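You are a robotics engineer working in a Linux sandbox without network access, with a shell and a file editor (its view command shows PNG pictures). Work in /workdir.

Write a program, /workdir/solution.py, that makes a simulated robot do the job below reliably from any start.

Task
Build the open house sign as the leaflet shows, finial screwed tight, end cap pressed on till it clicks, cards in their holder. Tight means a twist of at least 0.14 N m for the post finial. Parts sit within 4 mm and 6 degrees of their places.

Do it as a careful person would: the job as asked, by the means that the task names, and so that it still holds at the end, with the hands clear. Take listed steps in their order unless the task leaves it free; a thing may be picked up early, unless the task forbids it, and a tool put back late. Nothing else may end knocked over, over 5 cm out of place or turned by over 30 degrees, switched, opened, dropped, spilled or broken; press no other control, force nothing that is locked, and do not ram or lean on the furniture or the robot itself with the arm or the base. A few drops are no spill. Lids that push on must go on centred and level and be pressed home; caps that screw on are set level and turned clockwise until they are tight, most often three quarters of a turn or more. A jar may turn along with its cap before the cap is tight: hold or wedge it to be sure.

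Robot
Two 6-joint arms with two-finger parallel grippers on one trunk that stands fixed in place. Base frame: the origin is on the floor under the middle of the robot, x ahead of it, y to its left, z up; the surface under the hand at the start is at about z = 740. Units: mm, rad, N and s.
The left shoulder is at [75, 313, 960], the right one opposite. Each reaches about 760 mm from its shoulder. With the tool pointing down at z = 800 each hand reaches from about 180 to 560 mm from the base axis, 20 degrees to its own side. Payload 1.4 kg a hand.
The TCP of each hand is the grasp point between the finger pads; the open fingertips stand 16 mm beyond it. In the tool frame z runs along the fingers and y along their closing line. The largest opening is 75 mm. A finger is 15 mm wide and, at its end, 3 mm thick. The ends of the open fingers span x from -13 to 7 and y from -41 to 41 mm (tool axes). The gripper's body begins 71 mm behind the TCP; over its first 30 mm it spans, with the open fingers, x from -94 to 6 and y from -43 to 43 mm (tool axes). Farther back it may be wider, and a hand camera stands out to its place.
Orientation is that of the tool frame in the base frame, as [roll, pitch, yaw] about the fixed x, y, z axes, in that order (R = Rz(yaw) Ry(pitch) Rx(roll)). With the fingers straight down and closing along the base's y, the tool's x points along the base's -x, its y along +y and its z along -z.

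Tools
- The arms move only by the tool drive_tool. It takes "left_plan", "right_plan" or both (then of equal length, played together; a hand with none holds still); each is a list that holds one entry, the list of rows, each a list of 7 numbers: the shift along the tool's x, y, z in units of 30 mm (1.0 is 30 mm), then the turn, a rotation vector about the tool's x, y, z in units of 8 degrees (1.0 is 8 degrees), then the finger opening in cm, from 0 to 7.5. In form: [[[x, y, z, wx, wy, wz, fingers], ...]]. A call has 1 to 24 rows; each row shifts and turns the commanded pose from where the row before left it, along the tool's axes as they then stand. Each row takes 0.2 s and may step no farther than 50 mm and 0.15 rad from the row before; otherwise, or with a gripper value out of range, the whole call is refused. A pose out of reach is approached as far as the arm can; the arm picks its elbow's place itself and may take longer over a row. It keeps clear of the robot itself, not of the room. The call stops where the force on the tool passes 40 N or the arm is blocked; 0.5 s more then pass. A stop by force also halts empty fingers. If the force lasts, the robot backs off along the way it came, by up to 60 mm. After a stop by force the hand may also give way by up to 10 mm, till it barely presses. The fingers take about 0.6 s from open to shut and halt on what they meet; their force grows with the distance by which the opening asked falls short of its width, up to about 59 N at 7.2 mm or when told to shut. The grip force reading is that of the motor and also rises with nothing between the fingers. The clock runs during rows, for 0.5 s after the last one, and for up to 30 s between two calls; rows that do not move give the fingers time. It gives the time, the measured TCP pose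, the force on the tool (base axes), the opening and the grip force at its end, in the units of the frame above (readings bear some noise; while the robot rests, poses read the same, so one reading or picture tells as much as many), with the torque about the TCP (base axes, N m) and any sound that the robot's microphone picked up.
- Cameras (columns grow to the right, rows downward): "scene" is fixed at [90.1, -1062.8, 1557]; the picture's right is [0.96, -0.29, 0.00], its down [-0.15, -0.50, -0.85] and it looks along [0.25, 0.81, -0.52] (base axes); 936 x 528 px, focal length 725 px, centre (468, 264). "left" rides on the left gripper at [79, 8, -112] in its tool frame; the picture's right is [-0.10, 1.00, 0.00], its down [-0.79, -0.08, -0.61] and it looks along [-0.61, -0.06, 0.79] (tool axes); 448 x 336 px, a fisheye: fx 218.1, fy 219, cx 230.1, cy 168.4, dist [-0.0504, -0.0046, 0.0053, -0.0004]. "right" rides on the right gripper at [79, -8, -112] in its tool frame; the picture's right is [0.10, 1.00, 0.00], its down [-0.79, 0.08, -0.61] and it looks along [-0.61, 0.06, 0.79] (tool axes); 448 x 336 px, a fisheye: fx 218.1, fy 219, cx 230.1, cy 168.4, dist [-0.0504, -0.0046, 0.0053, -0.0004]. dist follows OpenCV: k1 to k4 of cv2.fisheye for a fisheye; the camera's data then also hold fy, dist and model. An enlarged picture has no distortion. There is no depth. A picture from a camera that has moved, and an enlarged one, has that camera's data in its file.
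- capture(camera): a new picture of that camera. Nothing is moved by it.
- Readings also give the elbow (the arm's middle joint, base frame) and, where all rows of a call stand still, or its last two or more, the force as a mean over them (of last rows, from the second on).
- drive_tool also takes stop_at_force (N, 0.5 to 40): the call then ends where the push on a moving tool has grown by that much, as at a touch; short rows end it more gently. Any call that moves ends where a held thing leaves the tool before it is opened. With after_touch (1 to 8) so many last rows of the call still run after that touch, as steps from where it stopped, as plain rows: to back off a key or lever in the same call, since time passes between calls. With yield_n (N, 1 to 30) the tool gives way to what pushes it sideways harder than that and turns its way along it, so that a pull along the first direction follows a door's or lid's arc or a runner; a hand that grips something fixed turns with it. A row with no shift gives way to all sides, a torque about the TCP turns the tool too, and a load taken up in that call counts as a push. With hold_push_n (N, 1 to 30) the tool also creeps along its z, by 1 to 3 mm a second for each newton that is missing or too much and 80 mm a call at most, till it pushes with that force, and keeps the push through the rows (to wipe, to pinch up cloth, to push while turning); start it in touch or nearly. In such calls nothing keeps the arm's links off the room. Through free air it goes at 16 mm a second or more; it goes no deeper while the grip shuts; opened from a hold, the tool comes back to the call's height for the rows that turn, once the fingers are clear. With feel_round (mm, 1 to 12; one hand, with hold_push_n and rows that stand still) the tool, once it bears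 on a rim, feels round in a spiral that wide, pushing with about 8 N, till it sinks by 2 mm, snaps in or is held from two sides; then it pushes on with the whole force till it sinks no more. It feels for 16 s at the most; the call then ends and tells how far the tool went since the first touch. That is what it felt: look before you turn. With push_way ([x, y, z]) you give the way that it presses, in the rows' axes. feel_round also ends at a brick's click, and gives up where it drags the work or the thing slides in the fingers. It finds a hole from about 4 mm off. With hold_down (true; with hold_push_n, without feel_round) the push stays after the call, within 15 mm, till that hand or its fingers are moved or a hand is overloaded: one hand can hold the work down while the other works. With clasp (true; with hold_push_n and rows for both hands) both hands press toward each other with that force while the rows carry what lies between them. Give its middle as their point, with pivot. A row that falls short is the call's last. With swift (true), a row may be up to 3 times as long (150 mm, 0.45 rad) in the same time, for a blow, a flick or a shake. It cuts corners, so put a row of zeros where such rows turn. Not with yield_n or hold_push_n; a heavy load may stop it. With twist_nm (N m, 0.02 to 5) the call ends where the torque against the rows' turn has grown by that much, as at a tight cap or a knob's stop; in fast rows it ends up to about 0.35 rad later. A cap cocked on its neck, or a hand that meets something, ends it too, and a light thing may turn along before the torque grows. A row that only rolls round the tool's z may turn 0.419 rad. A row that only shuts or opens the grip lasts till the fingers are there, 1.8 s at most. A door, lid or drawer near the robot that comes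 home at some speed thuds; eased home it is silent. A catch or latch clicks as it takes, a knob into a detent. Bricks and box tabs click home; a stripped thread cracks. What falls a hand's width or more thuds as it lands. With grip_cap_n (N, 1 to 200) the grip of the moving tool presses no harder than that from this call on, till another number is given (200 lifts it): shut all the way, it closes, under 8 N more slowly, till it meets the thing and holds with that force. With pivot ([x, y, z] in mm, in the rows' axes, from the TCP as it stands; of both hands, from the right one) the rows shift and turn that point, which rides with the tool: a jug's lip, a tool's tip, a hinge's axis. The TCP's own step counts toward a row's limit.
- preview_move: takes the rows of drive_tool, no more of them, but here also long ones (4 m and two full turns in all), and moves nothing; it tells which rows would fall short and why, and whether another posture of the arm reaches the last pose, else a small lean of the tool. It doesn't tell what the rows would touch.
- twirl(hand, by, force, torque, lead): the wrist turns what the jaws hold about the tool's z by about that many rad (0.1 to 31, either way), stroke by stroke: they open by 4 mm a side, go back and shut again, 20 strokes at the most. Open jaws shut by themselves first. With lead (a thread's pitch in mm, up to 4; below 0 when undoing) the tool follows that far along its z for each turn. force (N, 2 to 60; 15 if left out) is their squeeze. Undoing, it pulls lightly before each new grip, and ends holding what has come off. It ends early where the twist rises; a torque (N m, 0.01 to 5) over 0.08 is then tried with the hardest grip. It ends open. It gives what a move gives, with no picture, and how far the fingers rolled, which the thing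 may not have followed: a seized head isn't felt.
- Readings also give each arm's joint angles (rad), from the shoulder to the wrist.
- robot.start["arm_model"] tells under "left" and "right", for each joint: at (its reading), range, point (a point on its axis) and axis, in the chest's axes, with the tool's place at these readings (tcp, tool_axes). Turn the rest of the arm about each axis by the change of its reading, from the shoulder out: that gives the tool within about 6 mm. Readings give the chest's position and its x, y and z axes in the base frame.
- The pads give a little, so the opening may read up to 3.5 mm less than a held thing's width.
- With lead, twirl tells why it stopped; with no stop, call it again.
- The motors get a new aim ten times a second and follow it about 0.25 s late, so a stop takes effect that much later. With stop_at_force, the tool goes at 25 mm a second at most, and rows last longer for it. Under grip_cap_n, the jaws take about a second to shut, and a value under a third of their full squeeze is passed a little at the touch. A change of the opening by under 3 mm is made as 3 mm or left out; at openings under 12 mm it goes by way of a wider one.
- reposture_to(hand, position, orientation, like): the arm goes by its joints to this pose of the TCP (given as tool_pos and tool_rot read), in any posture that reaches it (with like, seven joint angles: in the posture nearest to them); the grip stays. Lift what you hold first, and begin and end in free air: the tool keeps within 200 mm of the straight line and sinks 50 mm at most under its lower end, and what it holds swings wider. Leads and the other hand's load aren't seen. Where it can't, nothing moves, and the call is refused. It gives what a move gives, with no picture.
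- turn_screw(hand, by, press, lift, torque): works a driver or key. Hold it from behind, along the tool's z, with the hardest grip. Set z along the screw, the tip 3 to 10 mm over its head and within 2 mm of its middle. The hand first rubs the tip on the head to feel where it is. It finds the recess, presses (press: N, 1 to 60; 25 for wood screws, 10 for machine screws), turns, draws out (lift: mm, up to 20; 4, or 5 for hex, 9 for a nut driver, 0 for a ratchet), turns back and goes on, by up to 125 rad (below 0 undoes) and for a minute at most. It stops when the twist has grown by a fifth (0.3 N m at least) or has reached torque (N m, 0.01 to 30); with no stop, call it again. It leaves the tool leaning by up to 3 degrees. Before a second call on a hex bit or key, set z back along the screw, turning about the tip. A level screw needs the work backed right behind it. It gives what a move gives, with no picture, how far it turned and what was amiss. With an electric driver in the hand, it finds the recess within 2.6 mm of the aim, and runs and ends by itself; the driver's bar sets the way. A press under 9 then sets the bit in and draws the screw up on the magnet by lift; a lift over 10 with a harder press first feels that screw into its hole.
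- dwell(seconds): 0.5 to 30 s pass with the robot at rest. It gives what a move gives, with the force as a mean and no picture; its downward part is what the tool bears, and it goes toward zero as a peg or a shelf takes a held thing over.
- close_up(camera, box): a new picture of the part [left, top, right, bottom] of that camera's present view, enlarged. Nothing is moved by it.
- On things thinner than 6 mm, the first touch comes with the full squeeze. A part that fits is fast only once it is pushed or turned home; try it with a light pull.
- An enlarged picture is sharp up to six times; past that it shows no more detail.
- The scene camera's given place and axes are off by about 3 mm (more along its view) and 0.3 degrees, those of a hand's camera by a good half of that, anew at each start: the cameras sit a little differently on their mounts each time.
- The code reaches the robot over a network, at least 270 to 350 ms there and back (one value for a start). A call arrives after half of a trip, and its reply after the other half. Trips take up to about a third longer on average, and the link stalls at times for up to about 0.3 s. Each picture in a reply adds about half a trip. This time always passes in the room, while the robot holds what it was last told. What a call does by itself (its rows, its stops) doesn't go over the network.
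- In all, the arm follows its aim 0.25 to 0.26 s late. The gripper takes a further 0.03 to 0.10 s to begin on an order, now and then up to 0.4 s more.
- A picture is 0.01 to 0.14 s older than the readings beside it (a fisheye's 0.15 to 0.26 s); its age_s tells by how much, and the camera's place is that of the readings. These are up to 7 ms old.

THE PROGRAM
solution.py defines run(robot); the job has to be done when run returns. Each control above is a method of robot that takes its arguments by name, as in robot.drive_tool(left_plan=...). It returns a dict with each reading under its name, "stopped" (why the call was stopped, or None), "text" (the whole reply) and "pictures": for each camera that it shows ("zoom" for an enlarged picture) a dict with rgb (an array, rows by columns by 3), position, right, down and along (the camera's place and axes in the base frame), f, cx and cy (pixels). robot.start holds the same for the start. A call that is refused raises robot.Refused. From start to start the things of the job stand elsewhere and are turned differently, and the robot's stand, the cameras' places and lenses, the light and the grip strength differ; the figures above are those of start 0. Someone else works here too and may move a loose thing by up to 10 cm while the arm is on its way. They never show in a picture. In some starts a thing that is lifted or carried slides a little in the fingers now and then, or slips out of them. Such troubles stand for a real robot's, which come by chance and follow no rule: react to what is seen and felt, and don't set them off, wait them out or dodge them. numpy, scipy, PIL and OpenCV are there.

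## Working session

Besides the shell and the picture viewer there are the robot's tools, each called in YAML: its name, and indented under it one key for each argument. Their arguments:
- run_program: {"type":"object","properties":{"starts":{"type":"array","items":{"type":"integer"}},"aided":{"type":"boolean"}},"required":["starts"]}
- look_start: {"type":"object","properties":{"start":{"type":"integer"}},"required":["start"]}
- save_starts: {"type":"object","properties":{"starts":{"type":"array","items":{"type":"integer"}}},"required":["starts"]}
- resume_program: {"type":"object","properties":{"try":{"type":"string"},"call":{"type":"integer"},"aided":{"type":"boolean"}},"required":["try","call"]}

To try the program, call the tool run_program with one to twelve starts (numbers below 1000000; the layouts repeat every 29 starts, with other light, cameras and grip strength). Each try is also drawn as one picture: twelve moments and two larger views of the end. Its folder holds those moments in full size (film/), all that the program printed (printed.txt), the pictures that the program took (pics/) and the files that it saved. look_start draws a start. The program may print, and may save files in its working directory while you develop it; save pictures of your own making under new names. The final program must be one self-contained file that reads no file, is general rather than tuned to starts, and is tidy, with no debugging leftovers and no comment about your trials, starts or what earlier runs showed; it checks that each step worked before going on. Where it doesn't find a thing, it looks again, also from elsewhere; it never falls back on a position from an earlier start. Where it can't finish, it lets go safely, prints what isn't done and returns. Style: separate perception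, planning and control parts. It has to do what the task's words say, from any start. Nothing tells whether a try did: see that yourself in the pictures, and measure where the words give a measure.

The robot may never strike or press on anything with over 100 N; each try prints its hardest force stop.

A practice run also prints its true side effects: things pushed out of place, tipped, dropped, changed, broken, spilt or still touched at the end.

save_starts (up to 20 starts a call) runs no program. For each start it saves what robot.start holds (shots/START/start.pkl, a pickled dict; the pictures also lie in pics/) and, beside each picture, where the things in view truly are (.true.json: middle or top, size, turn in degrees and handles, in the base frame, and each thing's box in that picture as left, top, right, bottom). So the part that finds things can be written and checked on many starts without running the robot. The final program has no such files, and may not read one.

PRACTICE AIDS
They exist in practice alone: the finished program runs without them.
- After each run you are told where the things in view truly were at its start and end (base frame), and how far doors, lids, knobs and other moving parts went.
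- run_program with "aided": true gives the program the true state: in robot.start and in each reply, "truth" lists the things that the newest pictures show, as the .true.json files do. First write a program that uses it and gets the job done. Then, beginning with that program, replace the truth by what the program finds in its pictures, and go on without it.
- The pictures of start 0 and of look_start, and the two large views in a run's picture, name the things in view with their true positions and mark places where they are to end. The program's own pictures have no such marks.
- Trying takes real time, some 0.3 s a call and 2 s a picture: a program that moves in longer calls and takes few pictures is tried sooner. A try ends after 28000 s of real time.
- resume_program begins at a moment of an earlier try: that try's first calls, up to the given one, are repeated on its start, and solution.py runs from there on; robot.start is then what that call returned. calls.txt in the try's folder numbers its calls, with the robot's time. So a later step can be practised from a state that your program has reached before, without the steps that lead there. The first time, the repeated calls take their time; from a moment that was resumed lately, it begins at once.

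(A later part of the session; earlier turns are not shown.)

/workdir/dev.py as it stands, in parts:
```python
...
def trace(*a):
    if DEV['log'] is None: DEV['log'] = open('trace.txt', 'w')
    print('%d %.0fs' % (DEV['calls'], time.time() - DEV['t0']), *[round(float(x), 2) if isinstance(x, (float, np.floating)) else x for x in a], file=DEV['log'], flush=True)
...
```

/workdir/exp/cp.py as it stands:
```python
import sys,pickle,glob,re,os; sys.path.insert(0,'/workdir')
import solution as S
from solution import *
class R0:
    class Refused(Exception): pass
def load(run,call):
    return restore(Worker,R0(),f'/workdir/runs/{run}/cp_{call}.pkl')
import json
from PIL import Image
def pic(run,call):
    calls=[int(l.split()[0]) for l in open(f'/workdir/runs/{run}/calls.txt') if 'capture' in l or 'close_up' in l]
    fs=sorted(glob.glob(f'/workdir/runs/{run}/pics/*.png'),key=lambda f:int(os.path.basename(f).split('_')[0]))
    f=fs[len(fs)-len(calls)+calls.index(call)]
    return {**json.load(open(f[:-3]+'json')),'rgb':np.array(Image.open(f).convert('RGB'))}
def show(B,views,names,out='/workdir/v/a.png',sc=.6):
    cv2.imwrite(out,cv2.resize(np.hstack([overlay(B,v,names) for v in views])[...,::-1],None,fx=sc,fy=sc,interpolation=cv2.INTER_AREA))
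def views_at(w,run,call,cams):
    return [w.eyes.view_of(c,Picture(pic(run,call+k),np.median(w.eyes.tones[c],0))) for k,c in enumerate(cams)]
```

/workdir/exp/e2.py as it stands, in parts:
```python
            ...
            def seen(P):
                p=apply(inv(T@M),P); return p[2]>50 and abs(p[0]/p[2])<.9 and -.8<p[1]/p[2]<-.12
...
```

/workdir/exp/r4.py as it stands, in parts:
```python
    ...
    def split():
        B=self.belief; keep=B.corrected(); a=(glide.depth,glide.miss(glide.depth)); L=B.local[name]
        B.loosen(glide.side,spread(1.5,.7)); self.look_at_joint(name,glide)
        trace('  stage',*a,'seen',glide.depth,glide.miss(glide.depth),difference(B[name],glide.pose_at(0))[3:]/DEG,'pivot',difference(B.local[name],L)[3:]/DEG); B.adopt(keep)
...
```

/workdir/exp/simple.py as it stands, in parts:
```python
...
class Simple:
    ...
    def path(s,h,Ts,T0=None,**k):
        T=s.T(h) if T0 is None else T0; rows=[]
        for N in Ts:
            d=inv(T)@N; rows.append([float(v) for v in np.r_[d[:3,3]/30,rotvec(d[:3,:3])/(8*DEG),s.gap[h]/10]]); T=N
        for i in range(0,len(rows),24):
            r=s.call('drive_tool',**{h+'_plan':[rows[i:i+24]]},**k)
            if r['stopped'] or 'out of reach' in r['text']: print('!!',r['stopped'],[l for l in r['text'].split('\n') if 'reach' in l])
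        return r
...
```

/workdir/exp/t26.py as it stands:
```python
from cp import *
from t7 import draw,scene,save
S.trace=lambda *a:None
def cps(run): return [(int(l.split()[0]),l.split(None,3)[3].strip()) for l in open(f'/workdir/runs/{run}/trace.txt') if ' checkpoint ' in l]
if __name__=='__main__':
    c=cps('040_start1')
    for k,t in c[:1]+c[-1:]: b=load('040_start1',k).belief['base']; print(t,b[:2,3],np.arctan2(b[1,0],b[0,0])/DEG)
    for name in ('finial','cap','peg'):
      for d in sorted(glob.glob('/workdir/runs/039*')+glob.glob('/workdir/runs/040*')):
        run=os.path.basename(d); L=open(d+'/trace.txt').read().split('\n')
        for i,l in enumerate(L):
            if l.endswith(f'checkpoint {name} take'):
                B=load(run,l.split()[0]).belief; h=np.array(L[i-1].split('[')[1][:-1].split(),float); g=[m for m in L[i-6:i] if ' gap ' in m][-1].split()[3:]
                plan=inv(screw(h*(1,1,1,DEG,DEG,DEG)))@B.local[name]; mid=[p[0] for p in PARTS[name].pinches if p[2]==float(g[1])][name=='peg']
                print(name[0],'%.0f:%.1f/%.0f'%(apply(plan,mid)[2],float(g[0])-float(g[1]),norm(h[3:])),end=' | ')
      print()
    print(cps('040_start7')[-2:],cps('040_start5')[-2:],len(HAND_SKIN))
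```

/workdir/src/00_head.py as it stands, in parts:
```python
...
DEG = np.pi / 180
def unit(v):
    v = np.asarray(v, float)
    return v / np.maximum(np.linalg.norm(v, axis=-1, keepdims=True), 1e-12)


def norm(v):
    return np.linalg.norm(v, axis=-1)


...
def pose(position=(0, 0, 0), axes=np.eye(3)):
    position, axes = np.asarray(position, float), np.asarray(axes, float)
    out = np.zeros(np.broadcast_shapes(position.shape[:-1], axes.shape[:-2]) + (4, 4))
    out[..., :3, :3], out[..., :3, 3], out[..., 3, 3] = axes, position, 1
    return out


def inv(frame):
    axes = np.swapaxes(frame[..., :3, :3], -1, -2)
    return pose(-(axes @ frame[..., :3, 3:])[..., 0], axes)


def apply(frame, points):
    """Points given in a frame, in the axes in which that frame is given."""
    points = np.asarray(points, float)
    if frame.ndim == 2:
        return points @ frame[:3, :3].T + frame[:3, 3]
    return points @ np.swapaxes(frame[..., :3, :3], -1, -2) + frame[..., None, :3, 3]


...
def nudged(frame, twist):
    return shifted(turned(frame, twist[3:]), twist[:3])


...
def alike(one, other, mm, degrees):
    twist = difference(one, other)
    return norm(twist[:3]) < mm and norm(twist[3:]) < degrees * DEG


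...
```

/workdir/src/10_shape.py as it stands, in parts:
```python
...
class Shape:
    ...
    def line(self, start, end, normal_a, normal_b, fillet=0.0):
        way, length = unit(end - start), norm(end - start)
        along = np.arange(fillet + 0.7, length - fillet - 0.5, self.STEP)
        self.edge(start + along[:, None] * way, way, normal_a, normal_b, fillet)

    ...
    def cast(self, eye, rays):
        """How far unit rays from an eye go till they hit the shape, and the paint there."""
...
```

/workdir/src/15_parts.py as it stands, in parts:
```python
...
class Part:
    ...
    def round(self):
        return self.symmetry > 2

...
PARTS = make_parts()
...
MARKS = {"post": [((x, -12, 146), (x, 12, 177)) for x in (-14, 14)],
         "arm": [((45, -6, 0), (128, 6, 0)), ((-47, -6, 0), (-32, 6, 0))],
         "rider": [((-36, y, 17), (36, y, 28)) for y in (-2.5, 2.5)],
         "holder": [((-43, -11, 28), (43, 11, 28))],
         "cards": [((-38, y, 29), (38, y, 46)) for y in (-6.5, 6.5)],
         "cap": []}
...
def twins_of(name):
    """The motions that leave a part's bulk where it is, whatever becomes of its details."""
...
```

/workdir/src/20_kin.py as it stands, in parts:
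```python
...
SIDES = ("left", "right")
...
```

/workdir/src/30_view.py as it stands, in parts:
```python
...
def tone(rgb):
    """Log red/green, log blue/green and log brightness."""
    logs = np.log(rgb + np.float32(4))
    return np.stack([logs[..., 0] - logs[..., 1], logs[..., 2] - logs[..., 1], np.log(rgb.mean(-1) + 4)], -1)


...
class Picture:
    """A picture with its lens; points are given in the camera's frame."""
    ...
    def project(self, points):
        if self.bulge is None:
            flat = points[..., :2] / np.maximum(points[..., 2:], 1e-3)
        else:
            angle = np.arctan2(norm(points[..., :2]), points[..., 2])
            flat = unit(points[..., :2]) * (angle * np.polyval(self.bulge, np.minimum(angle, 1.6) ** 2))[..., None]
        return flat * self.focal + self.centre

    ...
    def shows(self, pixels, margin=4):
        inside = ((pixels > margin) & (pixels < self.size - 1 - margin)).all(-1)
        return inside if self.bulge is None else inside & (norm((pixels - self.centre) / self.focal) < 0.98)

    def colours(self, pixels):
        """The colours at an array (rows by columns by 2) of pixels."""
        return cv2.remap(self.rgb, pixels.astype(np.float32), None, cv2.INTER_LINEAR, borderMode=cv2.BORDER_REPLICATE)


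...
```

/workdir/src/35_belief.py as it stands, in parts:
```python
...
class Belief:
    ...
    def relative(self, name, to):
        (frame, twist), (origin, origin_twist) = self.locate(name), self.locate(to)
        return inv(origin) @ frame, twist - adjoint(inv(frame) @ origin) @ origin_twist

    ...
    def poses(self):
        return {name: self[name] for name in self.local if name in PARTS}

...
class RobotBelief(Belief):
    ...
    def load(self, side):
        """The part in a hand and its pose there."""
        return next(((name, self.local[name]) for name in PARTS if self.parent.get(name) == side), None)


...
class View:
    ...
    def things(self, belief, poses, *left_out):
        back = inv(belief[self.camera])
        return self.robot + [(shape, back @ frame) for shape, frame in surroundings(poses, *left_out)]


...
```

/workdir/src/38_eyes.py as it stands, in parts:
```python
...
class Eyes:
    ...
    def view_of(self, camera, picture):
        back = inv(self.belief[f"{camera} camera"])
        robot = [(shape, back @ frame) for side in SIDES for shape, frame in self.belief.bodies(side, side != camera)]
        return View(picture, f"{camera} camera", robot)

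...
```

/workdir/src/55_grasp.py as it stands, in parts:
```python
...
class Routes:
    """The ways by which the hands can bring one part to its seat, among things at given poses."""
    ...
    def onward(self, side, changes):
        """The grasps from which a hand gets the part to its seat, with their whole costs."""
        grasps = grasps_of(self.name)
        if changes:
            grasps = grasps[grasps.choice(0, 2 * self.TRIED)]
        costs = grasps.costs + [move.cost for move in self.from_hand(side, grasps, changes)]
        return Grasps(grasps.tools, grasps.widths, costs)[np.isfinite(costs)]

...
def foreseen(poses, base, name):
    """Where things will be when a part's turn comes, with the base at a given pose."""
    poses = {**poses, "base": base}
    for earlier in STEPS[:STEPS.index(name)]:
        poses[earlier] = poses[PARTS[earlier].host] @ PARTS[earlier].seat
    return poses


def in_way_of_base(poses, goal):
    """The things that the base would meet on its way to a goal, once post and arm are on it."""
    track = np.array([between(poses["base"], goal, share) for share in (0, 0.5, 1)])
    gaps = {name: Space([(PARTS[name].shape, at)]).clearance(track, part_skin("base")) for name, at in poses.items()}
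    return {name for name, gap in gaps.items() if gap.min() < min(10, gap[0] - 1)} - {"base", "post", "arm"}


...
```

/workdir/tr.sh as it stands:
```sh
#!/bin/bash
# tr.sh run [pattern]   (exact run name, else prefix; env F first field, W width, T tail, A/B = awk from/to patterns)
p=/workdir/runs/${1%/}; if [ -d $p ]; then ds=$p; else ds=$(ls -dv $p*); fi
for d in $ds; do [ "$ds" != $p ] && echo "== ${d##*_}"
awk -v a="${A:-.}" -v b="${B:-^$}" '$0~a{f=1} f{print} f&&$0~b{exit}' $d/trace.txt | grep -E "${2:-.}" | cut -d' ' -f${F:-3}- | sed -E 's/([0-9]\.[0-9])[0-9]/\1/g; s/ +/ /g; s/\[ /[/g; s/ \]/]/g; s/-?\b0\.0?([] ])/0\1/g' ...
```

```bash
cd /workdir && cat > exp/t41.py <<'E'
from t26 import *
import time
for k in (1,2,4,5,6,7,8,9,10,12,13,14):
    run=f'043_start{k}'; out=[]
    for c,t in cps(run):
        if t=='surveyed' or t.endswith('installed') or t=='peg take':
            b=load(run,c).belief['base']; out.append('%s %.0f,%.0f,%.1f'%(t[:3]+t.split()[-1][0]*(t=='peg take'),b[0,3],b[1,3],np.arctan2(b[1,0],b[0,0])/DEG+90))
    print(k,[l.split('BASE')[1].strip() for l in open(f'/workdir/runs/{run}/trace.txt') if 'BASE' in l][0],' | '.join(out))
w=load('043_start13',44); B=w.belief; poses=B.poses(); arms=B.arms
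fixtures = {name: at for name, at in poses.items() if not PARTS[name].host}
for pull in (35,42):
  for yaw in range(-21,10,3):
    base=nudged(poses["base"], np.r_[-pull, 0, 0, 0, 0, yaw * DEG])
    routes = (Routes(name, arms, foreseen(fixtures, base, name)) for name in ("peg", "panel", "rider", "holder", "cards"))
    print(pull,yaw,np.array([[each.onward(side, 0).costs.min(initial=40) for side in SIDES] for each in routes]).round(1).tolist(),in_way_of_base(poses,base))
E
cd exp && python3 t41.py
```

```text
1 [0. 0. 0.] sur 466,-176,0.1 | pos 466,-176,0.1 | arm 470,-178,2.1 | pegt 470,-178,2.3 | peg 471,-178,2.3 | pan 470,-178,2.4 | cap 470,-178,2.3 | pan 470,-178,2.4 | rid 470,-178,2.3 | fin 471,-178,2.4 | hol 470,-178,2.3 | car 470,-178,2.3
2 [  0.   0. -15.] sur 468,-124,0.2 | pegt 468,-124,0.1 | pos 468,-124,0.1 | arm 469,-124,0.2 | pegt 475,-120,-11.0 | peg 475,-120,-11.0 | pan 475,-119,-10.9 | cap 475,-120,-11.1 | arm 475,-120,-11.1 | pan 475,-120,-11.1 | rid 475,-120,-11.0 | fin 475,-120,-11.1 | hol 475,-120,-11.1 | car 475,-120,-11.1
4 [ 0.  0. -9.] sur 468,-76,0.0 | pos 468,-76,0.0
5 [-42.   0.  -6.] sur 520,-76,-0.1 | pos 520,-76,-0.1 | arm 520,-75,-0.0 | pegt 486,-68,-2.8 | peg 487,-68,-2.8 | pan 486,-69,-2.8 | cap 486,-69,-2.9 | rid 487,-69,-2.9 | fin 487,-69,-2.9 | arm 487,-69,-2.9 | pan 487,-69,-2.9 | hol 487,-69,-3.0 | car 487,-69,-2.9
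6 [0. 0. 0.] sur 468,-176,0.1 | arm 468,-175,0.6 | pegt 468,-176,0.5 | peg 468,-176,0.6 | pan 468,-176,0.6 | cap 468,-176,0.6 | pan 468,-175,0.6 | rid 468,-176,0.7 | fin 469,-175,0.2 | arm 469,-175,-0.0 | car 469,-175,0.1
7 [0. 0. 0.] sur 471,22,-0.2 | pos 471,23,-0.2 | arm 471,23,-0.2 | pegt 471,23,-0.2 | peg 471,23,-0.1 | pan 471,23,-0.1 | cap 471,22,-0.2 | rid 471,22,-0.1
8 [0. 0. 0.] sur 465,-74,0.2 | pos 465,-74,0.2 | arm 465,-74,0.3 | pegt 465,-74,0.2 | peg 465,-74,0.2 | arm 465,-74,0.2 | pan 465,-74,0.3 | cap 465,-74,0.2 | rid 465,-74,0.1 | fin 465,-74,0.1 | rid 465,-74,0.0 | hol 465,-74,0.0 | car 465,-74,0.1
9 [-21.   0.  -6.] sur 564,-20,0.1 | pos 563,-20,0.2 | arm 562,-20,-0.5 | pegt 556,-22,-3.5 | pegt 556,-22,-3.5 | peg 556,-22,-3.4 | arm 556,-22,-3.5 | pan 556,-22,-3.6 | cap 556,-22,-3.5 | rid 556,-22,-3.5 | pan 556,-22,-3.5 | fin 556,-22,-3.4 | hol 556,-21,-3.5 | car 556,-21,-3.5 | arm 556,-22,-3.4
10 [0. 0. 0.] sur 466,-75,0.1 | pos 465,-74,0.2 | arm 465,-74,0.4 | pegt 465,-74,0.4 | peg 465,-74,0.4 | pan 465,-74,0.5 | cap 465,-74,0.4 | pan 465,-74,0.5 | arm 465,-74,0.5 | rid 466,-75,0.7 | fin 465,-74,0.5 | pan 465,-74,0.4 | hol 465,-74,0.3 | car 465,-74,0.3
12 [0. 0. 0.] sur 470,-78,-0.3 | pos 470,-77,-0.3 | arm 470,-77,-0.2 | pegt 470,-77,-0.2 | peg 470,-77,-0.2 | pan 470,-77,-0.2 | arm 470,-77,-0.2 | pan 470,-77,-0.2 | arm 470,-77,-0.2 | cap 470,-78,-0.2 | rid 470,-77,-0.3 | fin 470,-77,-0.3 | arm 470,-77,-0.2 | hol 470,-77,-0.2
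13 [-42.   0.  -3.] sur 517,-226,0.0 | pos 517,-226,-0.0 | arm 511,-221,-1.5 | pegt 483,-220,3.1 | peg 483,-220,3.0 | arm 483,-220,3.1 | pan 483,-220,3.1 | cap 483,-220,3.1
14 [0. 0. 0.] sur 520,-30,-0.1 | pos 521,-30,-0.3 | arm 520,-30,-0.1 | pegt 520,-30,-0.2 | pegt 520,-30,-0.2 | peg 521,-29,-0.2 | pan 520,-29,-0.2 | cap 520,-30,-0.1 | arm 520,-30,-0.1 | pan 520,-30,-0.1 | rid 521,-29,-0.2 | fin 521,-30,-0.1 | arm 521,-30,-0.1 | hol 521,-29,-0.3 | car 521,-30,-0.4
35 -21 [[9.1, 40.0], [30.4, 3.8], [40.0, 1.8], [40.0, 17.0], [40.0, 40.0]] set()
35 -18 [[8.0, 11.0], [30.9, 3.8], [40.0, 1.9], [40.0, 16.1], [8.2, 40.0]] set()
35 -15 [[7.4, 10.9], [32.0, 3.7], [40.0, 2.1], [8.0, 15.5], [5.4, 40.0]] set()
35 -12 [[6.9, 10.7], [40.0, 3.8], [40.0, 2.4], [7.0, 15.3], [7.9, 40.0]] set()
35 -9 [[6.3, 10.5], [40.0, 4.0], [40.0, 3.1], [9.9, 15.1], [8.0, 40.0]] set()
35 -6 [[6.0, 10.2], [40.0, 4.3], [40.0, 3.8], [40.0, 9.9], [7.9, 40.0]] set()
35 -3 [[5.5, 10.4], [40.0, 4.7], [40.0, 5.2], [40.0, 7.2], [7.8, 8.5]] set()
35 0 [[4.8, 40.0], [40.0, 5.2], [40.0, 7.5], [19.0, 6.3], [7.8, 7.0]] set()
35 3 [[4.5, 10.4], [40.0, 6.8], [40.0, 40.0], [17.8, 5.8], [7.8, 6.4]] set()
35 6 [[3.8, 9.6], [40.0, 8.2], [40.0, 40.0], [17.6, 5.6], [7.2, 6.0]] set()
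35 9 [[3.4, 9.4], [40.0, 7.6], [40.0, 40.0], [17.6, 4.8], [7.2, 5.9]] set()
42 -21 [[8.9, 9.0], [29.8, 3.6], [40.0, 1.8], [40.0, 16.2], [40.0, 40.0]] set()
42 -18 [[7.7, 8.9], [30.1, 3.5], [40.0, 1.8], [10.6, 15.6], [6.4, 40.0]] set()
42 -15 [[7.2, 8.8], [30.9, 3.5], [40.0, 2.0], [7.1, 15.3], [5.6, 40.0]] set()
42 -12 [[6.5, 8.6], [32.5, 3.6], [40.0, 2.3], [7.2, 15.2], [8.1, 40.0]] set()
42 -9 [[6.2, 8.5], [40.0, 3.7], [40.0, 2.9], [40.0, 15.1], [7.9, 40.0]] set()
42 -6 [[5.8, 8.4], [40.0, 3.8], [40.0, 3.5], [40.0, 8.3], [7.8, 10.1]] set()
42 -3 [[5.1, 8.2], [40.0, 4.1], [40.0, 4.5], [40.0, 6.7], [7.8, 7.7]] set()
42 0 [[4.6, 9.1], [40.0, 4.4], [40.0, 6.3], [18.6, 6.1], [7.8, 6.7]] set()
42 3 [[4.1, 8.3], [40.0, 5.6], [40.0, 40.0], [17.6, 5.8], [7.5, 6.2]] set()
42 6 [[3.6, 7.9], [40.0, 7.0], [40.0, 40.0], [17.6, 5.3], [7.2, 6.0]] set()
42 9 [[3.4, 7.9], [40.0, 6.6], [40.0, 40.0], [17.6, 4.7], [7.2, 5.8]] {'peg'}
```

```bash
cd /workdir && sed -n 1128,1140p runs/043_start12/calls.txt | cut -c1-150; ls runs/043_start12/pics | tail -5; cat runs/043_start12/pics/$(ls runs/043_start12/pics | grep zoom.json | tail -1) | head -c 600; echo; cat src/60_hands.py
```

```text
1128 1873.5 s close_up
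1129 1875.4 s drive_tool
1130 1876.8 s drive_tool
1131 1878.1 s drive_tool
1132 1879.8 s drive_tool
1133 1882.0 s drive_tool
1134 1882.4 s capture
1135 1882.9 s close_up
1136 1883.5 s close_up
1137 1890.6 s drive_tool
1138 1891.7 s drive_tool
1139 1897.6 s drive_tool
1140 1899.9 s drive_tool
997_right.png
998_zoom.json
998_zoom.png
999_zoom.json
999_zoom.png
{"position": [404.1, -130.7, 1211.9], "right": [0.8948, 0.1604, 0.4167], "down": [0.1615, -0.9863, 0.0327], "along": [0.4162, 0.038, -0.9085], "f": 616.6, "cx": 367.3, "cy": 293.5, "age_s": 0.167}
# ======================================================================================
# Control: moving the arms
# ======================================================================================

class Trouble(Exception):
    """A step did not go as it should; the text says how."""


class Hands:
    """Drives the soft arms by joint angles, making up for their friction and droop from the readings."""

    FRICTION = np.array([0.8, 3.2, 1.5, 6.5, 6.5, 7.5]) / 1000  # how far each joint trails its aim

    def __init__(self, robot, belief):
        self.robot, self.belief, self.reply = robot, belief, robot.start
        self.drawn = {side: Kinematics(side, robot.start) for side in SIDES}
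        self.aim, self.opening = dict(belief.q), dict.fromkeys(SIDES, WIDEST)
        self.droop = {side: np.zeros(6) for side in SIDES}
        self.clicked = False  # something has been heard to click home, and not to come off since

    def call(self, control, **arguments):
        try:
            self.reply = control(**arguments)
        except self.robot.Refused as refusal:
            raise Trouble(f"a move was refused: {refusal}") from None
        for sound in re.findall("click|snap|pop", " ".join(re.findall("heard: .*", self.reply["text"]))):
            self.clicked = sound != "pop"
        self.belief.read(self.reply)

    def renew_aim(self, side):
        """Commands the present pose outright, so that the aim from which rows count is known."""
        self.aim[side] = self.within_limits(side, self.belief.q[side] + self.droop[side])
        tool = self.drawn[side].tool(self.aim[side])
        self.call(self.robot.reposture_to, hand=side, position=tool[:3, 3].tolist(),
                  orientation=Rotation.from_matrix(tool[:3, :3]).as_euler("xyz").tolist(),
                  like=list(map(float, self.reply[f"{side}_joint angles"])))

    def within_limits(self, side, q):
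        return np.clip(q, self.drawn[side].low + (0.01, 0.01, -0.05, 0.01, 0.01, 0.01), self.drawn[side].high - 0.01)

    def drive(self, aims, pace=1.0, **options):
        """Leads each named hand through its joint aims, in rows of at most pace times the longest allowed.

        A move with a twist stop may end early; the reason is then given back.
        """
        tracks = {side: np.vstack([self.aim[side], self.within_limits(side, np.array(q))]) for side, q in aims.items()}
        knots = np.arange(len(next(iter(tracks.values()))), dtype=float)

        def rows_at(side, times):
            tools = self.drawn[side].tool(np.stack([np.interp(times, knots, q) for q in tracks[side].T], 1))
            steps = inv(tools[:-1]) @ tools[1:]
            return np.c_[steps[:, :3, 3] / 30, rotvec(steps[:, :3, :3]) / (8 * DEG),
                         np.full(len(steps), self.opening[side] / 10)]

        fine = np.linspace(0, knots[-1], 8 * len(knots) - 7)
        sizes = np.max([np.maximum(norm(rows[:, :3]) / 1.45, norm(rows[:, 3:6]) / 0.95)
                        for rows in (rows_at(side, fine) for side in tracks)], 0)
        counts = np.maximum(np.ceil(8 * sizes.reshape(-1, 8).max(1) / pace), 1)
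        times = np.concatenate([[0], *(k + np.arange(1, count + 1) / count for k, count in enumerate(counts))])
        for first in range(0, len(times) - 1, 24):
            plans = {f"{side}_plan": [rows_at(side, times[first:first + 25]).tolist()] for side in tracks}
            self.call(self.robot.drive_tool, **plans, **options)
            if why := self.reply["stopped"]:
                for side in tracks:
                    self.renew_aim(side)
                if "twist_nm" in options and "passed its limit" not in why:
                    return why
                raise Trouble(f"a move was stopped: {why}")
        self.aim.update({side: track[-1] for side, track in tracks.items()})
        return ""

    def joints_for(self, side, tools):
        q, room = self.belief.arms[side].solve(tools @ inv(self.belief.local[side]))
        if np.min(room) < -0.12:
            raise Trouble(f"the {side} hand can't reach that far")
        return q

    def lead(self, side, step):
        """How far the aim must lie beyond the joints while they make a step."""
        return self.droop[side] + np.clip(step, -self.FRICTION, self.FRICTION)

    def go(self, side, waypoints, pace=1.0, learning=0.4):
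        """Goes through joint waypoints in free air, and learns the droop from where it arrives."""
        aims = waypoints + self.lead(side, np.diff([self.belief.q[side], *waypoints], axis=0))
        self.drive({side: [*aims, aims[-1]]}, pace)
        if self.lags(side) and norm(self.reply[f"{side}_contact_force"]) < 12:
            self.renew_aim(side)
            self.drive({side: [aims[-1]] * 2}, 0.3)
        self.check_free(side)
        self.droop[side] = np.clip(self.droop[side] + learning * (waypoints[-1] - self.belief.q[side]), -0.03, 0.03)

    def lags(self, side):
        lag = difference(*self.drawn[side].tool([self.aim[side] - self.droop[side], self.belief.q[side]]))
        lag[2] -= np.clip(lag[2], 0, 6)  # an outstretched arm sags
        if norm(lag[:3]) > 7 or norm(lag[3:]) > 3 * DEG: trace("LAG", lag / (1, 1, 1, DEG, DEG, DEG), self.belief.q[side], self.reply[f"{side}_contact_force"])
        return norm(lag[:3]) > 11 or norm(lag[3:]) > 4 * DEG

    def check_free(self, side):
        """Gives way at once if something has held the hand back."""
        if self.lags(side):
            self.relax(side)
            raise Trouble(f"the {side} hand met something")

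    def relax(self, *sides):
        self.drive({side: np.linspace(self.aim[side], self.belief.q[side] + self.droop[side], 4)[1:] for side in sides})

    def reach(self, side, tool, step=12.0):
        """Goes straight to a true tool pose."""
        start = self.belief[side]
        count = int(norm(difference(tool, start) * (1, 1, 1, 150, 150, 150)) / step) + 1
        self.go(side, self.joints_for(side, np.array([between(start, tool, k / count) for k in range(1, count + 1)])))

    def bends(self, side, point):
        """How far the aims must lie beyond the joints for each newton (along x, y and z) pressed with at a point."""
        return (self.belief.arms[side].jacobian(self.belief.q[side], point)[:3] / Kinematics.STIFFNESS).T

    def grip(self, side, opening, force=200):
        self.opening[side] = float(np.clip(opening, 0, WIDEST))
        self.drive({side: [self.aim[side]] * 3}, grip_cap_n=force)
        return self.belief.gap[side]


class Glide:
    """Leads a hand, or the part in it, along a straight way, on which pose_at gives its pose for each depth.

    While the joints keep turning the same way their lag stays the same, so that one of its points,
    the nose, can be steered finely by small shifts of the aim.
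    """

    CATCH = 2.5  # a leading corner is set about this deep into the mouth

    def __init__(self, hands, side, name, pose_at, nose=(0, 0, 0)):
        self.hands, self.belief, self.side, self.name, self.pose_at = hands, hands.belief, side, name, pose_at
        self.nose, self.askew, self.bias, self.steps = np.array(nose, float), pose(), np.zeros(6), 0
        self.part, self.asked = PARTS.get(name), self.depth

    @property
    def way(self):
        return (self.pose_at(1) - self.pose_at(0))[:3, 3]

    @property
    def point(self):
        return apply(self.belief[self.name], self.nose)

    def miss(self, depth):
        return self.point - apply(self.pose_at(depth) @ self.askew, self.nose)

    @property
    def depth(self):
        return self.miss(0) @ self.way

    @property
    def aside(self):
        return norm(self.miss(self.depth))

    def joints(self, depth, askew):
        wanted = self.pose_at(depth) @ askew
        wanted = shifted(turned(wanted, self.bias[3:], apply(wanted, self.nose)), self.bias[:3])
        return self.hands.joints_for(self.side, wanted @ self.belief.relative(self.side, self.name)[0])

    def aims(self, depths):
        ahead = np.where(np.diff([self.asked, *depths]) < 0, -10, 10)
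        here, there = (np.array([self.joints(depth, self.askew) for depth in each]) for each in (depths, depths + ahead))
        self.asked = depths[-1]
        return here + self.hands.lead(self.side, there - here)

    def stations(self, depth, step):
        return np.linspace(self.asked, depth, int(abs(depth - self.asked) / step) + 3)[1:]

    def steer_to(self, depth):
        """Goes on through free air, and learns from where the nose arrives."""
        self.hands.drive({self.side: self.aims(self.stations(depth, 8))})
        self.hands.check_free(self.side)
        turn = difference(self.belief[self.name], self.pose_at(depth) @ self.askew)[3:]
        trace("steer", depth, self.miss(depth), turn / DEG)
        self.steps += 1
        self.bias -= max(0.7 - 0.1 * self.steps, 0.4) * np.r_[self.miss(depth), turn * (norm(turn) > 0.8 * DEG)]
        if norm(self.bias[:3]) > 14:
            self.relax()
            raise Trouble(f"something holds the {self.side} hand off its way")

    def home_in(self, depth, within, tries=4):
        for _ in range(tries):
            self.steer_to(depth)
            if self.aside < within:
                break

    def sideways(self, out, mm, newtons, twist=0.0):
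        """A change of the aims that makes a nose slide over a face, by a distance and against a drag, and turn on it."""
        jacobian = self.belief.arms[self.side].jacobian(self.belief.q[self.side], self.point)
        give, sink = self.compliance @ out, self.compliance @ self.way
        shift = mm * out + newtons * (give - sink * (give @ self.way) / (sink @ self.way))
        return np.linalg.solve(jacobian, np.r_[shift, twist * self.way])

    def push(self, newtons):
        return self.hands.bends(self.side, self.point) @ self.way * newtons

    @property
    def compliance(self):
        return self.belief.arms[self.side].compliance(self.belief.q[self.side], self.point)

    def press_to(self, depth, force=0.0, wiggle=0.0):
        """Goes on in touch and ends pushing with a force; a wiggle circles and twists about the way meanwhile."""
        aims = self.aims(np.r_[np.linspace(self.asked, depth, 15)[1:] if wiggle else self.stations(depth, 3), depth])
        count, out = len(aims), unit(np.cross(self.way, (1, 2, 3)))
        aims += np.minimum(np.arange(1, count + 1) / 3, 1)[:, None] * self.push(force)
        twist = 0 if self.part is None or self.part.round else 0.5 / norm(self.part.corner)
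        for k in range(1, count - 1) if wiggle else ():
            size = wiggle * min(k / (count - 6), 1)
            aims[k] += self.sideways(rot(self.way * k * 1.2) @ out, size, 0.3 * size, twist * np.sin(0.75 * (count - 1 - k)))
        self.hands.drive({self.side: aims})
        trace("press", depth, force, wiggle, "->", self.depth, self.miss(self.depth), difference(self.belief[self.name], self.pose_at(depth))[3:] / DEG, self.hands.reply[f"{self.side}_contact_force"])
        return self.depth

    def corners(self):
        """The corners of the nose, first those in which a shove also bears it down."""
        bearing, reach = np.linalg.solve(self.compliance, self.way) @ self.pose_at(0)[:3, :3], np.array(self.part.corner)
        return sorted(np.unique(corners(-reach, reach), axis=0), key=lambda corner: -self.inset(corner) @ bearing)

    def inset(self, corner):
        return np.sign(-corner if self.part.hollow else corner) * self.part.inset

    def leaning(self, corner):
        """The part's own motion by which a corner of its nose leads and points into the mouth."""
        slopes = np.clip(self.CATCH / np.maximum(2 * np.abs(corner) - self.part.inset, 1), 3.5 * DEG, 14 * DEG)
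        tilt = np.cross(np.sign(corner) * slopes, self.way @ self.pose_at(0)[:3, :3])
        return shifted(turned(pose(), tilt, self.nose + corner), -self.inset(corner))

    def line_up(self, depth, askew):
        self.asked, self.askew = depth, askew
        self.hands.go(self.side, [self.joints(depth, askew)], pace=0.3, learning=0)

    def edge_in(self, corner, depth):
        """Sets the leading corner in, slides it into the mouth's corner, rights the part there and goes on to a depth."""
        home, push = shifted(self.askew, self.inset(corner)), self.push(1)
        half = turned(pose(), rotvec(home[:3, :3]) / 2, self.nose + corner)
        shove = self.sideways(self.pose_at(0)[:3, :3] @ np.sign(self.inset(corner)), 2.3, 0.6)
        stages = ((1.5, self.askew, 0, 0, 3), (2.5, self.askew, 0, 0.7, 2), (2.5, home, 1, 0.9, 7), (5, half, 1, 1.5, 4),
                  (6, pose(), 0.5, 1.5, 4), (depth, pose(), 0, 2, 3))
        aims, last = [self.hands.aim[self.side]], self.joints(self.asked, self.askew)
        for self.asked, self.askew, aside, ahead, rows in stages:
            q = self.joints(self.asked, self.askew) + aside * shove
            aims += list(np.linspace(aims[-1], q + self.hands.lead(self.side, 3 * (q - last)) + ahead * push, rows + 1)[1:])
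            last = q
        self.hands.drive({self.side: aims[1:]})
        trace("edge", corner, "->", self.depth, self.miss(self.depth))

    def back_to(self, depth):
        self.relax()
        self.hands.drive({self.side: self.aims(self.stations(depth, 4))})

    def relax(self):
        self.asked = self.depth
        self.hands.relax(self.side)
```

```bash
cd /workdir && cat >> exp/cp.py <<'E'
def last_views(w,run,call):
    kinds={int(l.split()[0]):l.split()[3] for l in open(f'/workdir/runs/{run}/calls.txt') if l.split()[0].isdigit()}
    out=[]
    while kinds[call] in('capture','close_up'):
        d=pic(run,call); c=min(('scene',*SIDES),key=lambda c:norm(w.belief[c+' camera'][:3,3]-d['position']))
        out.insert(0,w.eyes.view_of(c,Picture(d,np.median(w.eyes.tones[c],0)))); call-=1
    return out
E
cat > exp/t42.py <<'E'
from t26 import *
rows=[]
for d in sorted(glob.glob('/workdir/runs/%s_*'%sys.argv[1])):
    run=os.path.basename(d)
    for c,t in cps(run):
        name=t.split()[0]
        if not MARKS.get(name) or t.split()[1] not in('take','hand','set','place'): continue
        w=load(run,c); B=w.belief; views=last_views(w,run,c)
        for vi,view in enumerate(views):
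            for ti,twin in enumerate(twins_of(name)):
                poses={**B.poses(),name:B[name]@twin}; things=view.things(B,poses)
                for pi,(low,high) in enumerate(MARKS[name]):
                    frame=B.relative(name,view.camera)[0]@twin
                    grid = apply(frame, np.stack(np.meshgrid(*(np.arange(a, b + 1, 2.5) for a, b in zip(low, high))), -1).squeeze())
                    pixels, spots = view.picture.project(grid), grid.reshape(-1, 3)
                    inc=abs(unit(spots[0]) @ frame[:3, :3] @ np.equal(low, high))
                    free=(cast(things, unit(spots))[0] > norm(spots) - 1)&view.picture.shows(pixels).ravel()
                    if free.mean()>.3 and inc>.3:
                        shades = tone(view.picture.colours(pixels))[..., 2]; shades=np.where(free.reshape(shades.shape),shades,np.nan)
                        busy = sum(np.nanvar(np.diff(shades, axis=axis)) for axis in (0, 1)) / 0.09 ** 2
                        mid=apply(twin,np.add(low,high)/2); true=min(norm(mid-np.add(a,b)/2) for a,b in MARKS[name])<3
                        rows.append((run,c,t,vi,ti,pi,true,free.mean(),inc,view.picture.focal[0]/norm(spots[0]),busy,alike(twin,pose(),1,1)))
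pickle.dump(rows,open('/tmp/marks%s.pkl'%sys.argv[1],'wb'))
E
cd exp && (time python3 t42.py 043) 2>&1 | tail -4 & cd /workdir/exp; python3 t42.py 040 2>&1 | tail -3; wait
```

```text
real	0m29.425s
user	0m23.329s
sys	0m1.166s
```

```bash
cd /workdir && cat > exp/t43.py <<'E'
import pickle,numpy as np
np.set_printoptions(precision=2,suppress=True,linewidth=200)
R=pickle.load(open('/tmp/marks043.pkl','rb'))+pickle.load(open('/tmp/marks040.pkl','rb'))
for name in('post','arm','rider','holder','cards'):
    for lab,sel in(('whole',lambda r:r[7]==1),('>.6',lambda r:.6<r[7]<1)):
      for res,rs in(('lo',lambda r:r[9]<1.5),('hi',lambda r:r[9]>=1.5)):
        s=''
        for true in(1,0):
            b=np.array([r[10] for r in R if r[2].startswith(name) and r[6]==true and sel(r) and rs(r) and (r[11] or not true)]); v=(b-1)/(b+1)
            s+=' %s n=%3d %s'%('T' if true else 'F',len(v),np.percentile(v,[0,5,25,50,75,95,100]) if len(v) else '')
        print(name,lab,res,s)
print('true but plain'); 
for r in R:
    if r[11] and r[7]>.6 and r[10]<.8 and r[9]>1.5: print(r[0],r[1],r[2],r[3],r[5],np.array(r[7:11]))
print('false but busy'); seen=set()
for r in R:
    if not r[6] and r[7]>.6 and r[10]>1.3 and r[9]>1.5 and r[:4] not in seen: seen.add(r[:4]); print(r[0],r[1],r[2],r[3],r[4],r[5],np.array(r[7:11]))
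E
python3 exp/t43.py | head -90
```

```text
post whole lo  T n= 28 [-0.76 -0.25  0.79  0.89  0.93  0.95  0.95] F n= 49 [-0.99 -0.99 -0.94 -0.82 -0.56 -0.01  0.07]
post whole hi  T n= 40 [-0.97  0.62  0.83  0.88  0.92  0.94  0.95] F n= 97 [-1.   -0.98 -0.95 -0.92 -0.82 -0.    0.97]
post >.6 lo  T n=  8 [0.61 0.68 0.83 0.85 0.93 0.95 0.96] F n= 28 [-0.96 -0.95 -0.92 -0.85 -0.75  0.84  0.87]
post >.6 hi  T n= 19 [-0.08  0.02  0.78  0.85  0.89  0.93  0.93] F n= 30 [-0.97 -0.97 -0.93 -0.82  0.77  0.92  0.94]
arm whole lo  T n= 67 [0.71 0.84 0.9  0.94 0.97 0.98 0.99] F n= 46 [-0.96 -0.95 -0.75  0.72  0.88  0.95  0.95]
arm whole hi  T n= 47 [0.9  0.91 0.93 0.96 0.97 0.98 0.98] F n= 63 [-0.99 -0.95 -0.88  0.82  0.93  0.95  0.96]
arm >.6 lo  T n= 22 [0.85 0.91 0.92 0.93 0.94 0.97 0.97] F n= 31 [-0.95 -0.11  0.76  0.87  0.89  0.97  0.98]
arm >.6 hi  T n= 30 [0.88 0.89 0.93 0.95 0.96 0.98 0.98] F n= 33 [-0.98 -0.97  0.23  0.85  0.9   0.96  0.96]
rider whole lo  T n= 16 [0.88 0.9  0.93 0.94 0.95 0.96 0.96] F n=  0 
rider whole hi  T n= 20 [0.95 0.96 0.97 0.98 0.98 0.98 0.98] F n=  0 
rider >.6 lo  T n=  3 [0.96 0.96 0.96 0.97 0.97 0.97 0.97] F n= 37 [0.19 0.3  0.9  0.92 0.93 0.93 0.94]
rider >.6 hi  T n=  9 [0.95 0.95 0.97 0.97 0.97 0.98 0.98] F n= 58 [0.09 0.17 0.49 0.72 0.82 0.85 0.87]
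holder whole lo  T n= 24 [-0.86 -0.7   0.86  0.88  0.91  0.93  0.96] F n=  0 
holder whole hi  T n= 56 [-0.8   0.49  0.9   0.92  0.94  0.96  0.96] F n=  2 [-0.83 -0.83 -0.81 -0.79 -0.77 -0.75 -0.75]
holder >.6 lo  T n=  6 [0.66 0.73 0.93 0.94 0.94 0.95 0.95] F n= 26 [-0.78 -0.72 -0.53 -0.47 -0.28  0.52  0.71]
holder >.6 hi  T n= 19 [0.87 0.88 0.92 0.93 0.94 0.95 0.96] F n= 48 [-0.69 -0.56 -0.18  0.07  0.37  0.67  0.94]
cards whole lo  T n= 11 [0.57 0.64 0.79 0.82 0.84 0.86 0.87] F n=  8 [-0.93 -0.92 -0.88 -0.79 -0.7  -0.69 -0.69]
cards whole hi  T n= 15 [0.84 0.84 0.86 0.87 0.88 0.9  0.9 ] F n= 23 [-0.94 -0.93 -0.84 -0.81 -0.6  -0.21  0.22]
cards >.6 lo  T n=  4 [0.79 0.81 0.87 0.91 0.92 0.96 0.97] F n=  0 
cards >.6 hi  T n= 15 [0.71 0.75 0.89 0.95 0.97 0.98 0.98] F n= 13 [-0.89 -0.89 -0.88 -0.59 -0.51  0.49  0.56]
true but plain
043_start12 1157 holder hand over 1 0 [1.   0.88 2.09 0.15]
043_start12 1191 holder place 1 0 [1.   1.   3.06 0.11]
043_start12 1191 holder place 3 0 [1.   0.48 2.95 0.23]
043_start4 218 post place 3 1 [1.   0.98 1.59 0.11]
043_start4 218 post place 4 0 [1.   0.7  2.14 0.02]
false but busy
043_start1 181 arm take 1 2 0 [ 1.    0.86  2.08 22.96]
043_start1 240 arm place 3 2 0 [ 0.65  0.89  1.56 19.94]
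043_start1 240 arm place 4 2 0 [ 1.    0.59  2.07 24.29]
043_start1 577 rider hand over 2 0 1 [0.95 0.39 3.38 1.42]
043_start1 614 rider place 3 0 1 [0.8  0.76 2.64 5.88]
043_start10 196 arm place 2 2 0 [ 1.    0.46  1.59 29.41]
043_start10 196 arm place 3 2 0 [ 1.    0.46  1.88 27.09]
043_start10 1013 cards take 3 0 0 [1.   0.99 2.67 1.56]
043_start12 306 arm place 2 2 0 [ 1.    0.53  1.61 35.03]
043_start12 306 arm place 3 2 0 [ 1.    0.53  1.9  38.43]
043_start12 713 rider take 3 1 0 [0.97 0.46 1.51 2.85]
043_start12 790 rider place 3 0 1 [0.8  0.76 2.63 6.14]
043_start12 790 rider place 4 0 1 [0.8  0.68 3.36 8.17]
043_start12 1093 holder take 2 5 0 [0.87 0.77 3.36 2.18]
043_start12 1093 holder take 3 5 0 [0.87 0.62 1.74 2.7 ]
043_start12 1136 holder take 2 0 0 [ 0.86  0.81  3.5  30.37]
043_start12 1157 holder hand over 3 5 0 [0.89 0.35 3.38 1.57]
043_start13 114 arm take 1 2 0 [1.   0.49 2.01 3.56]
043_start13 203 arm place 4 2 0 [ 1.    0.54  2.07 29.89]
043_start14 114 arm take 0 2 0 [1.   1.   1.64 6.29]
043_start14 114 arm take 1 2 0 [0.93 1.   2.29 6.32]
043_start14 146 arm place 3 2 0 [ 1.    1.    1.53 10.12]
043_start14 594 rider place 1 0 1 [ 0.8   0.84  2.67 11.68]
043_start14 920 holder take 2 6 0 [0.7  0.91 2.63 2.53]
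043_start2 134 arm take 1 2 0 [ 1.    0.87  2.07 16.18]
043_start2 171 arm place 3 2 0 [ 1.    0.9   1.66 27.35]
043_start2 171 arm place 4 2 0 [ 0.68  0.62  2.06 49.79]
043_start2 626 rider place 1 0 1 [ 0.8   0.78  2.81 13.46]
043_start2 903 holder take 2 5 0 [0.83 0.48 3.32 3.56]
043_start2 989 cards take 2 0 1 [0.8  0.35 3.12 2.56]
043_start4 148 post take 0 4 0 [ 0.9   0.95  2.21 34.72]
043_start4 148 post take 2 4 0 [ 1.    0.7   2.14 61.57]
043_start4 218 post place 4 4 0 [ 1.    0.38  2.11 35.68]
043_start4 1464 arm take 2 0 0 [0.94 0.51 1.78 1.61]
043_start5 114 arm take 0 2 0 [1.   1.   1.65 8.16]
043_start5 114 arm take 1 2 0 [0.94 1.   2.3  7.04]
043_start5 114 arm take 2 2 0 [ 0.88  0.77  1.83 14.95]
043_start5 575 rider place 1 0 1 [ 0.8   0.86  2.76 10.  ]
043_start5 575 rider place 4 0 1 [0.8  0.4  3.22 6.28]
043_start5 918 holder take 2 7 0 [0.81 0.69 1.82 2.25]
043_start5 974 holder place 4 7 0 [0.67 0.31 3.43 1.5 ]
043_start6 234 arm take 1 2 0 [ 1.    0.86  2.08 22.84]
043_start6 288 arm place 3 2 0 [ 1.    0.9   1.64 41.25]
043_start6 288 arm place 4 2 0 [ 0.93  0.59  2.06 24.72]
043_start6 657 rider take 3 0 1 [0.99 0.35 2.95 3.88]
043_start6 713 rider place 1 0 1 [0.8  0.83 2.67 8.34]
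043_start6 713 rider place 4 0 1 [0.8  0.41 3.24 5.76]
043_start7 216 arm place 3 2 0 [ 1.    0.46  1.67 24.62]
043_start7 216 arm place 4 2 0 [ 0.8   0.5   2.06 30.18]
043_start7 509 rider hand over 2 1 1 [0.97 0.56 3.52 1.31]
043_start7 549 rider place 1 0 1 [ 0.8   0.84  2.69 11.15]
043_start7 549 rider place 4 0 1 [0.77 0.31 3.14 2.76]
043_start8 148 arm place 2 2 0 [ 1.    0.49  1.61 30.37]
043_start8 148 arm place 3 2 0 [ 1.    0.49  1.9  27.31]
043_start8 482 rider place 1 0 1 [0.8  0.84 2.73 7.7 ]
043_start8 873 holder take 2 4 0 [0.9  0.31 3.28 1.95]
043_start8 906 holder place 3 4 0 [0.9  0.66 2.68 1.68]
043_start9 120 post hand over 0 4 1 [0.77 0.95 1.64 9.17]
043_start9 120 post hand over 1 4 1 [ 0.77  0.95  2.32 19.65]
043_start9 165 arm take 0 2 0 [ 1.    0.92  1.6  12.28]
043_start9 165 arm take 1 2 0 [ 1.    0.92  2.27 10.17]
043_start9 165 arm take 2 2 0 [ 0.96  0.66  1.82 19.11]
043_start9 229 arm place 3 2 0 [ 1.    0.88  1.62 17.62]
```

```bash
cd /workdir && cat > exp/t44.py <<'E'
from t26 import *
out=[]
for run,c,vi in(('043_start1',577,2),('043_start6',657,3),('043_start7',509,2),('043_start13',722,2)):
    w=load(run,c); B=w.belief; V=last_views(w,run,c); view=V[min(vi,len(V)-1)]; T=B.relative('rider',view.camera)[0]
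    y=2.5*np.sign(inv(T)[1,3]); x,z=np.meshgrid(np.arange(-44,44,.2),np.arange(34,-2,-.2))
    im=np.ascontiguousarray(view.picture.colours(view.picture.project(apply(T,np.stack([x,x*0+y,z],-1)))))
    im=(im/im.max()*255).astype('u1')
    for k in range(0,33,4): cv2.line(im,(0,(34-k)*5),(8+8*(k%16==0),(34-k)*5),(255,255,0))
    out.append(im)
cv2.imwrite('/workdir/v/a.png',np.vstack([np.hstack(out[:2]),np.hstack(out[2:])])[...,::-1])
E
cd exp; python3 t44.py; cd ..; F=1 W=140 H=40 A="checkpoint finial lined" ./tr.sh 043_start7 "seen|press|ENTERED|released|SIGN|TROUBLE|finial n|FIND finial"
```

```text
623 1503s fit#219 finial n283 f61 w32 moved 3.4mm 4.1deg
623 1504s seen -12.7 [-1.6 3.0 0] [1.5 4.5 0.6]
631 1517s fit#221 finial n266 f62 w36 moved 0.7mm 1.2deg
631 1518s seen -6.5 [0 -1.2 0] [0 1.2 0]
637 1528s press 3.0 1 0 -> 1.8 [0.4 1.8 0] [-0.1 0 0] [-2.2, -5.6, -0.5]
638 1534s press 4.8 2.5 1.0 -> 2.9 [-0.3 1.2 0] [-0.3 -0.5 0.2] [-3.2, -7.2, -0.5]
643 1541s fit#223 finial n250 f61 w36 moved 0.3mm 0.3deg
643 1542s seen 0.1 [-1.3 2.4 0] [-0.1 -0.9 0.3]
643 1542s ENTERED finial 0
644 1550s press 5.4 3 1 -> 2.8 [0 1.3 0] [-0.7 -1.5 0] [2.2, 6.7, 5.4]
649 1557s fit#225 finial n250 f62 w36 moved 0.5mm 0.2deg
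649 1558s seen 0.1 [-1.3 2.2 0] [-0.6 -1.9 0.1]
650 1562s released at 12.1 2.9 2.5
657 1575s fit#227 finial n393 f21 w11 moved 6.7mm 4.5deg
657 1575s SIGN {'finial': '12.0/0.3'} true po+1.0 ar+1.0 pa-1.5 ri+2.5z929
663 1589s fit#229 finial n405 f9 w6 moved 0.1mm 0.2deg
663 1589s SIGN {'finial': '11.9/0.3'} true po+1.0 ar+1.0 pa-1.5 ri+2.5z929
669 1602s fit#231 finial n395 f6 w5 moved 0.3mm 0.3deg
669 1603s SIGN {'finial': '11.9/0.2'} true po+1.0 ar+1.0 pa-1.5 ri+2.5z929
669 1603s TROUBLE the finial isn't seen on the sign
677 1617s SIGN {'arm': '0.4/2.3', 'panel': '0.4/0.2', 'rider': '-0.2/1.6'} true po+1.0 ar+1.0 pa-1.5 ri+2.5z929
692 1640s fit#243 finial n278 f10 w5 moved 3.0mm 0.1deg
693 1645s fit#244 finial n110 f10 w4 moved 0.0mm 0.0deg
694 1647s fit#245 finial n89 f9 w4 moved 0.0mm 0.0deg
695 1648s fit#246 finial n82 f12 w6 moved 0.0mm 0.0deg
696 1649s fit#247 finial n86 f19 w6 moved 0.0mm 0.0deg
698 1652s fit#248 finial n191 f8 w3 moved 0.0mm 0.0deg
699 1654s fit#249 finial n48 f23 w11 moved 0.0mm 0.0deg
699 1654s FIND finial 0 0.2 off 424mm 34deg
699 1657s FIND finial 14 0.2 off 424mm 34deg
708 1673s fit#255 finial n221 f14 w8 moved 3.5mm 0.1deg
709 1677s fit#256 finial n116 f20 w7 moved 0.0mm 0.0deg
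710 1678s fit#257 finial n115 f15 w7 moved 0.0mm 0.0deg
711 1680s fit#258 finial n50 f14 w7 moved 0.0mm 0.0deg
712 1682s fit#259 finial n115 f19 w5 moved 0.0mm 0.0deg
713 1683s fit#260 finial n50 f21 w9 moved 0.0mm 0.0deg
714 1684s fit#261 finial n107 f14 w9 moved 0.0mm 0.0deg
714 1684s FIND finial 0 0.2 off 472mm 149deg
714 1686s FIND finial 14 0.2 off 472mm 149deg
721 1698s fit#267 finial n213 f5 w4 moved 1.9mm 0.0deg
```

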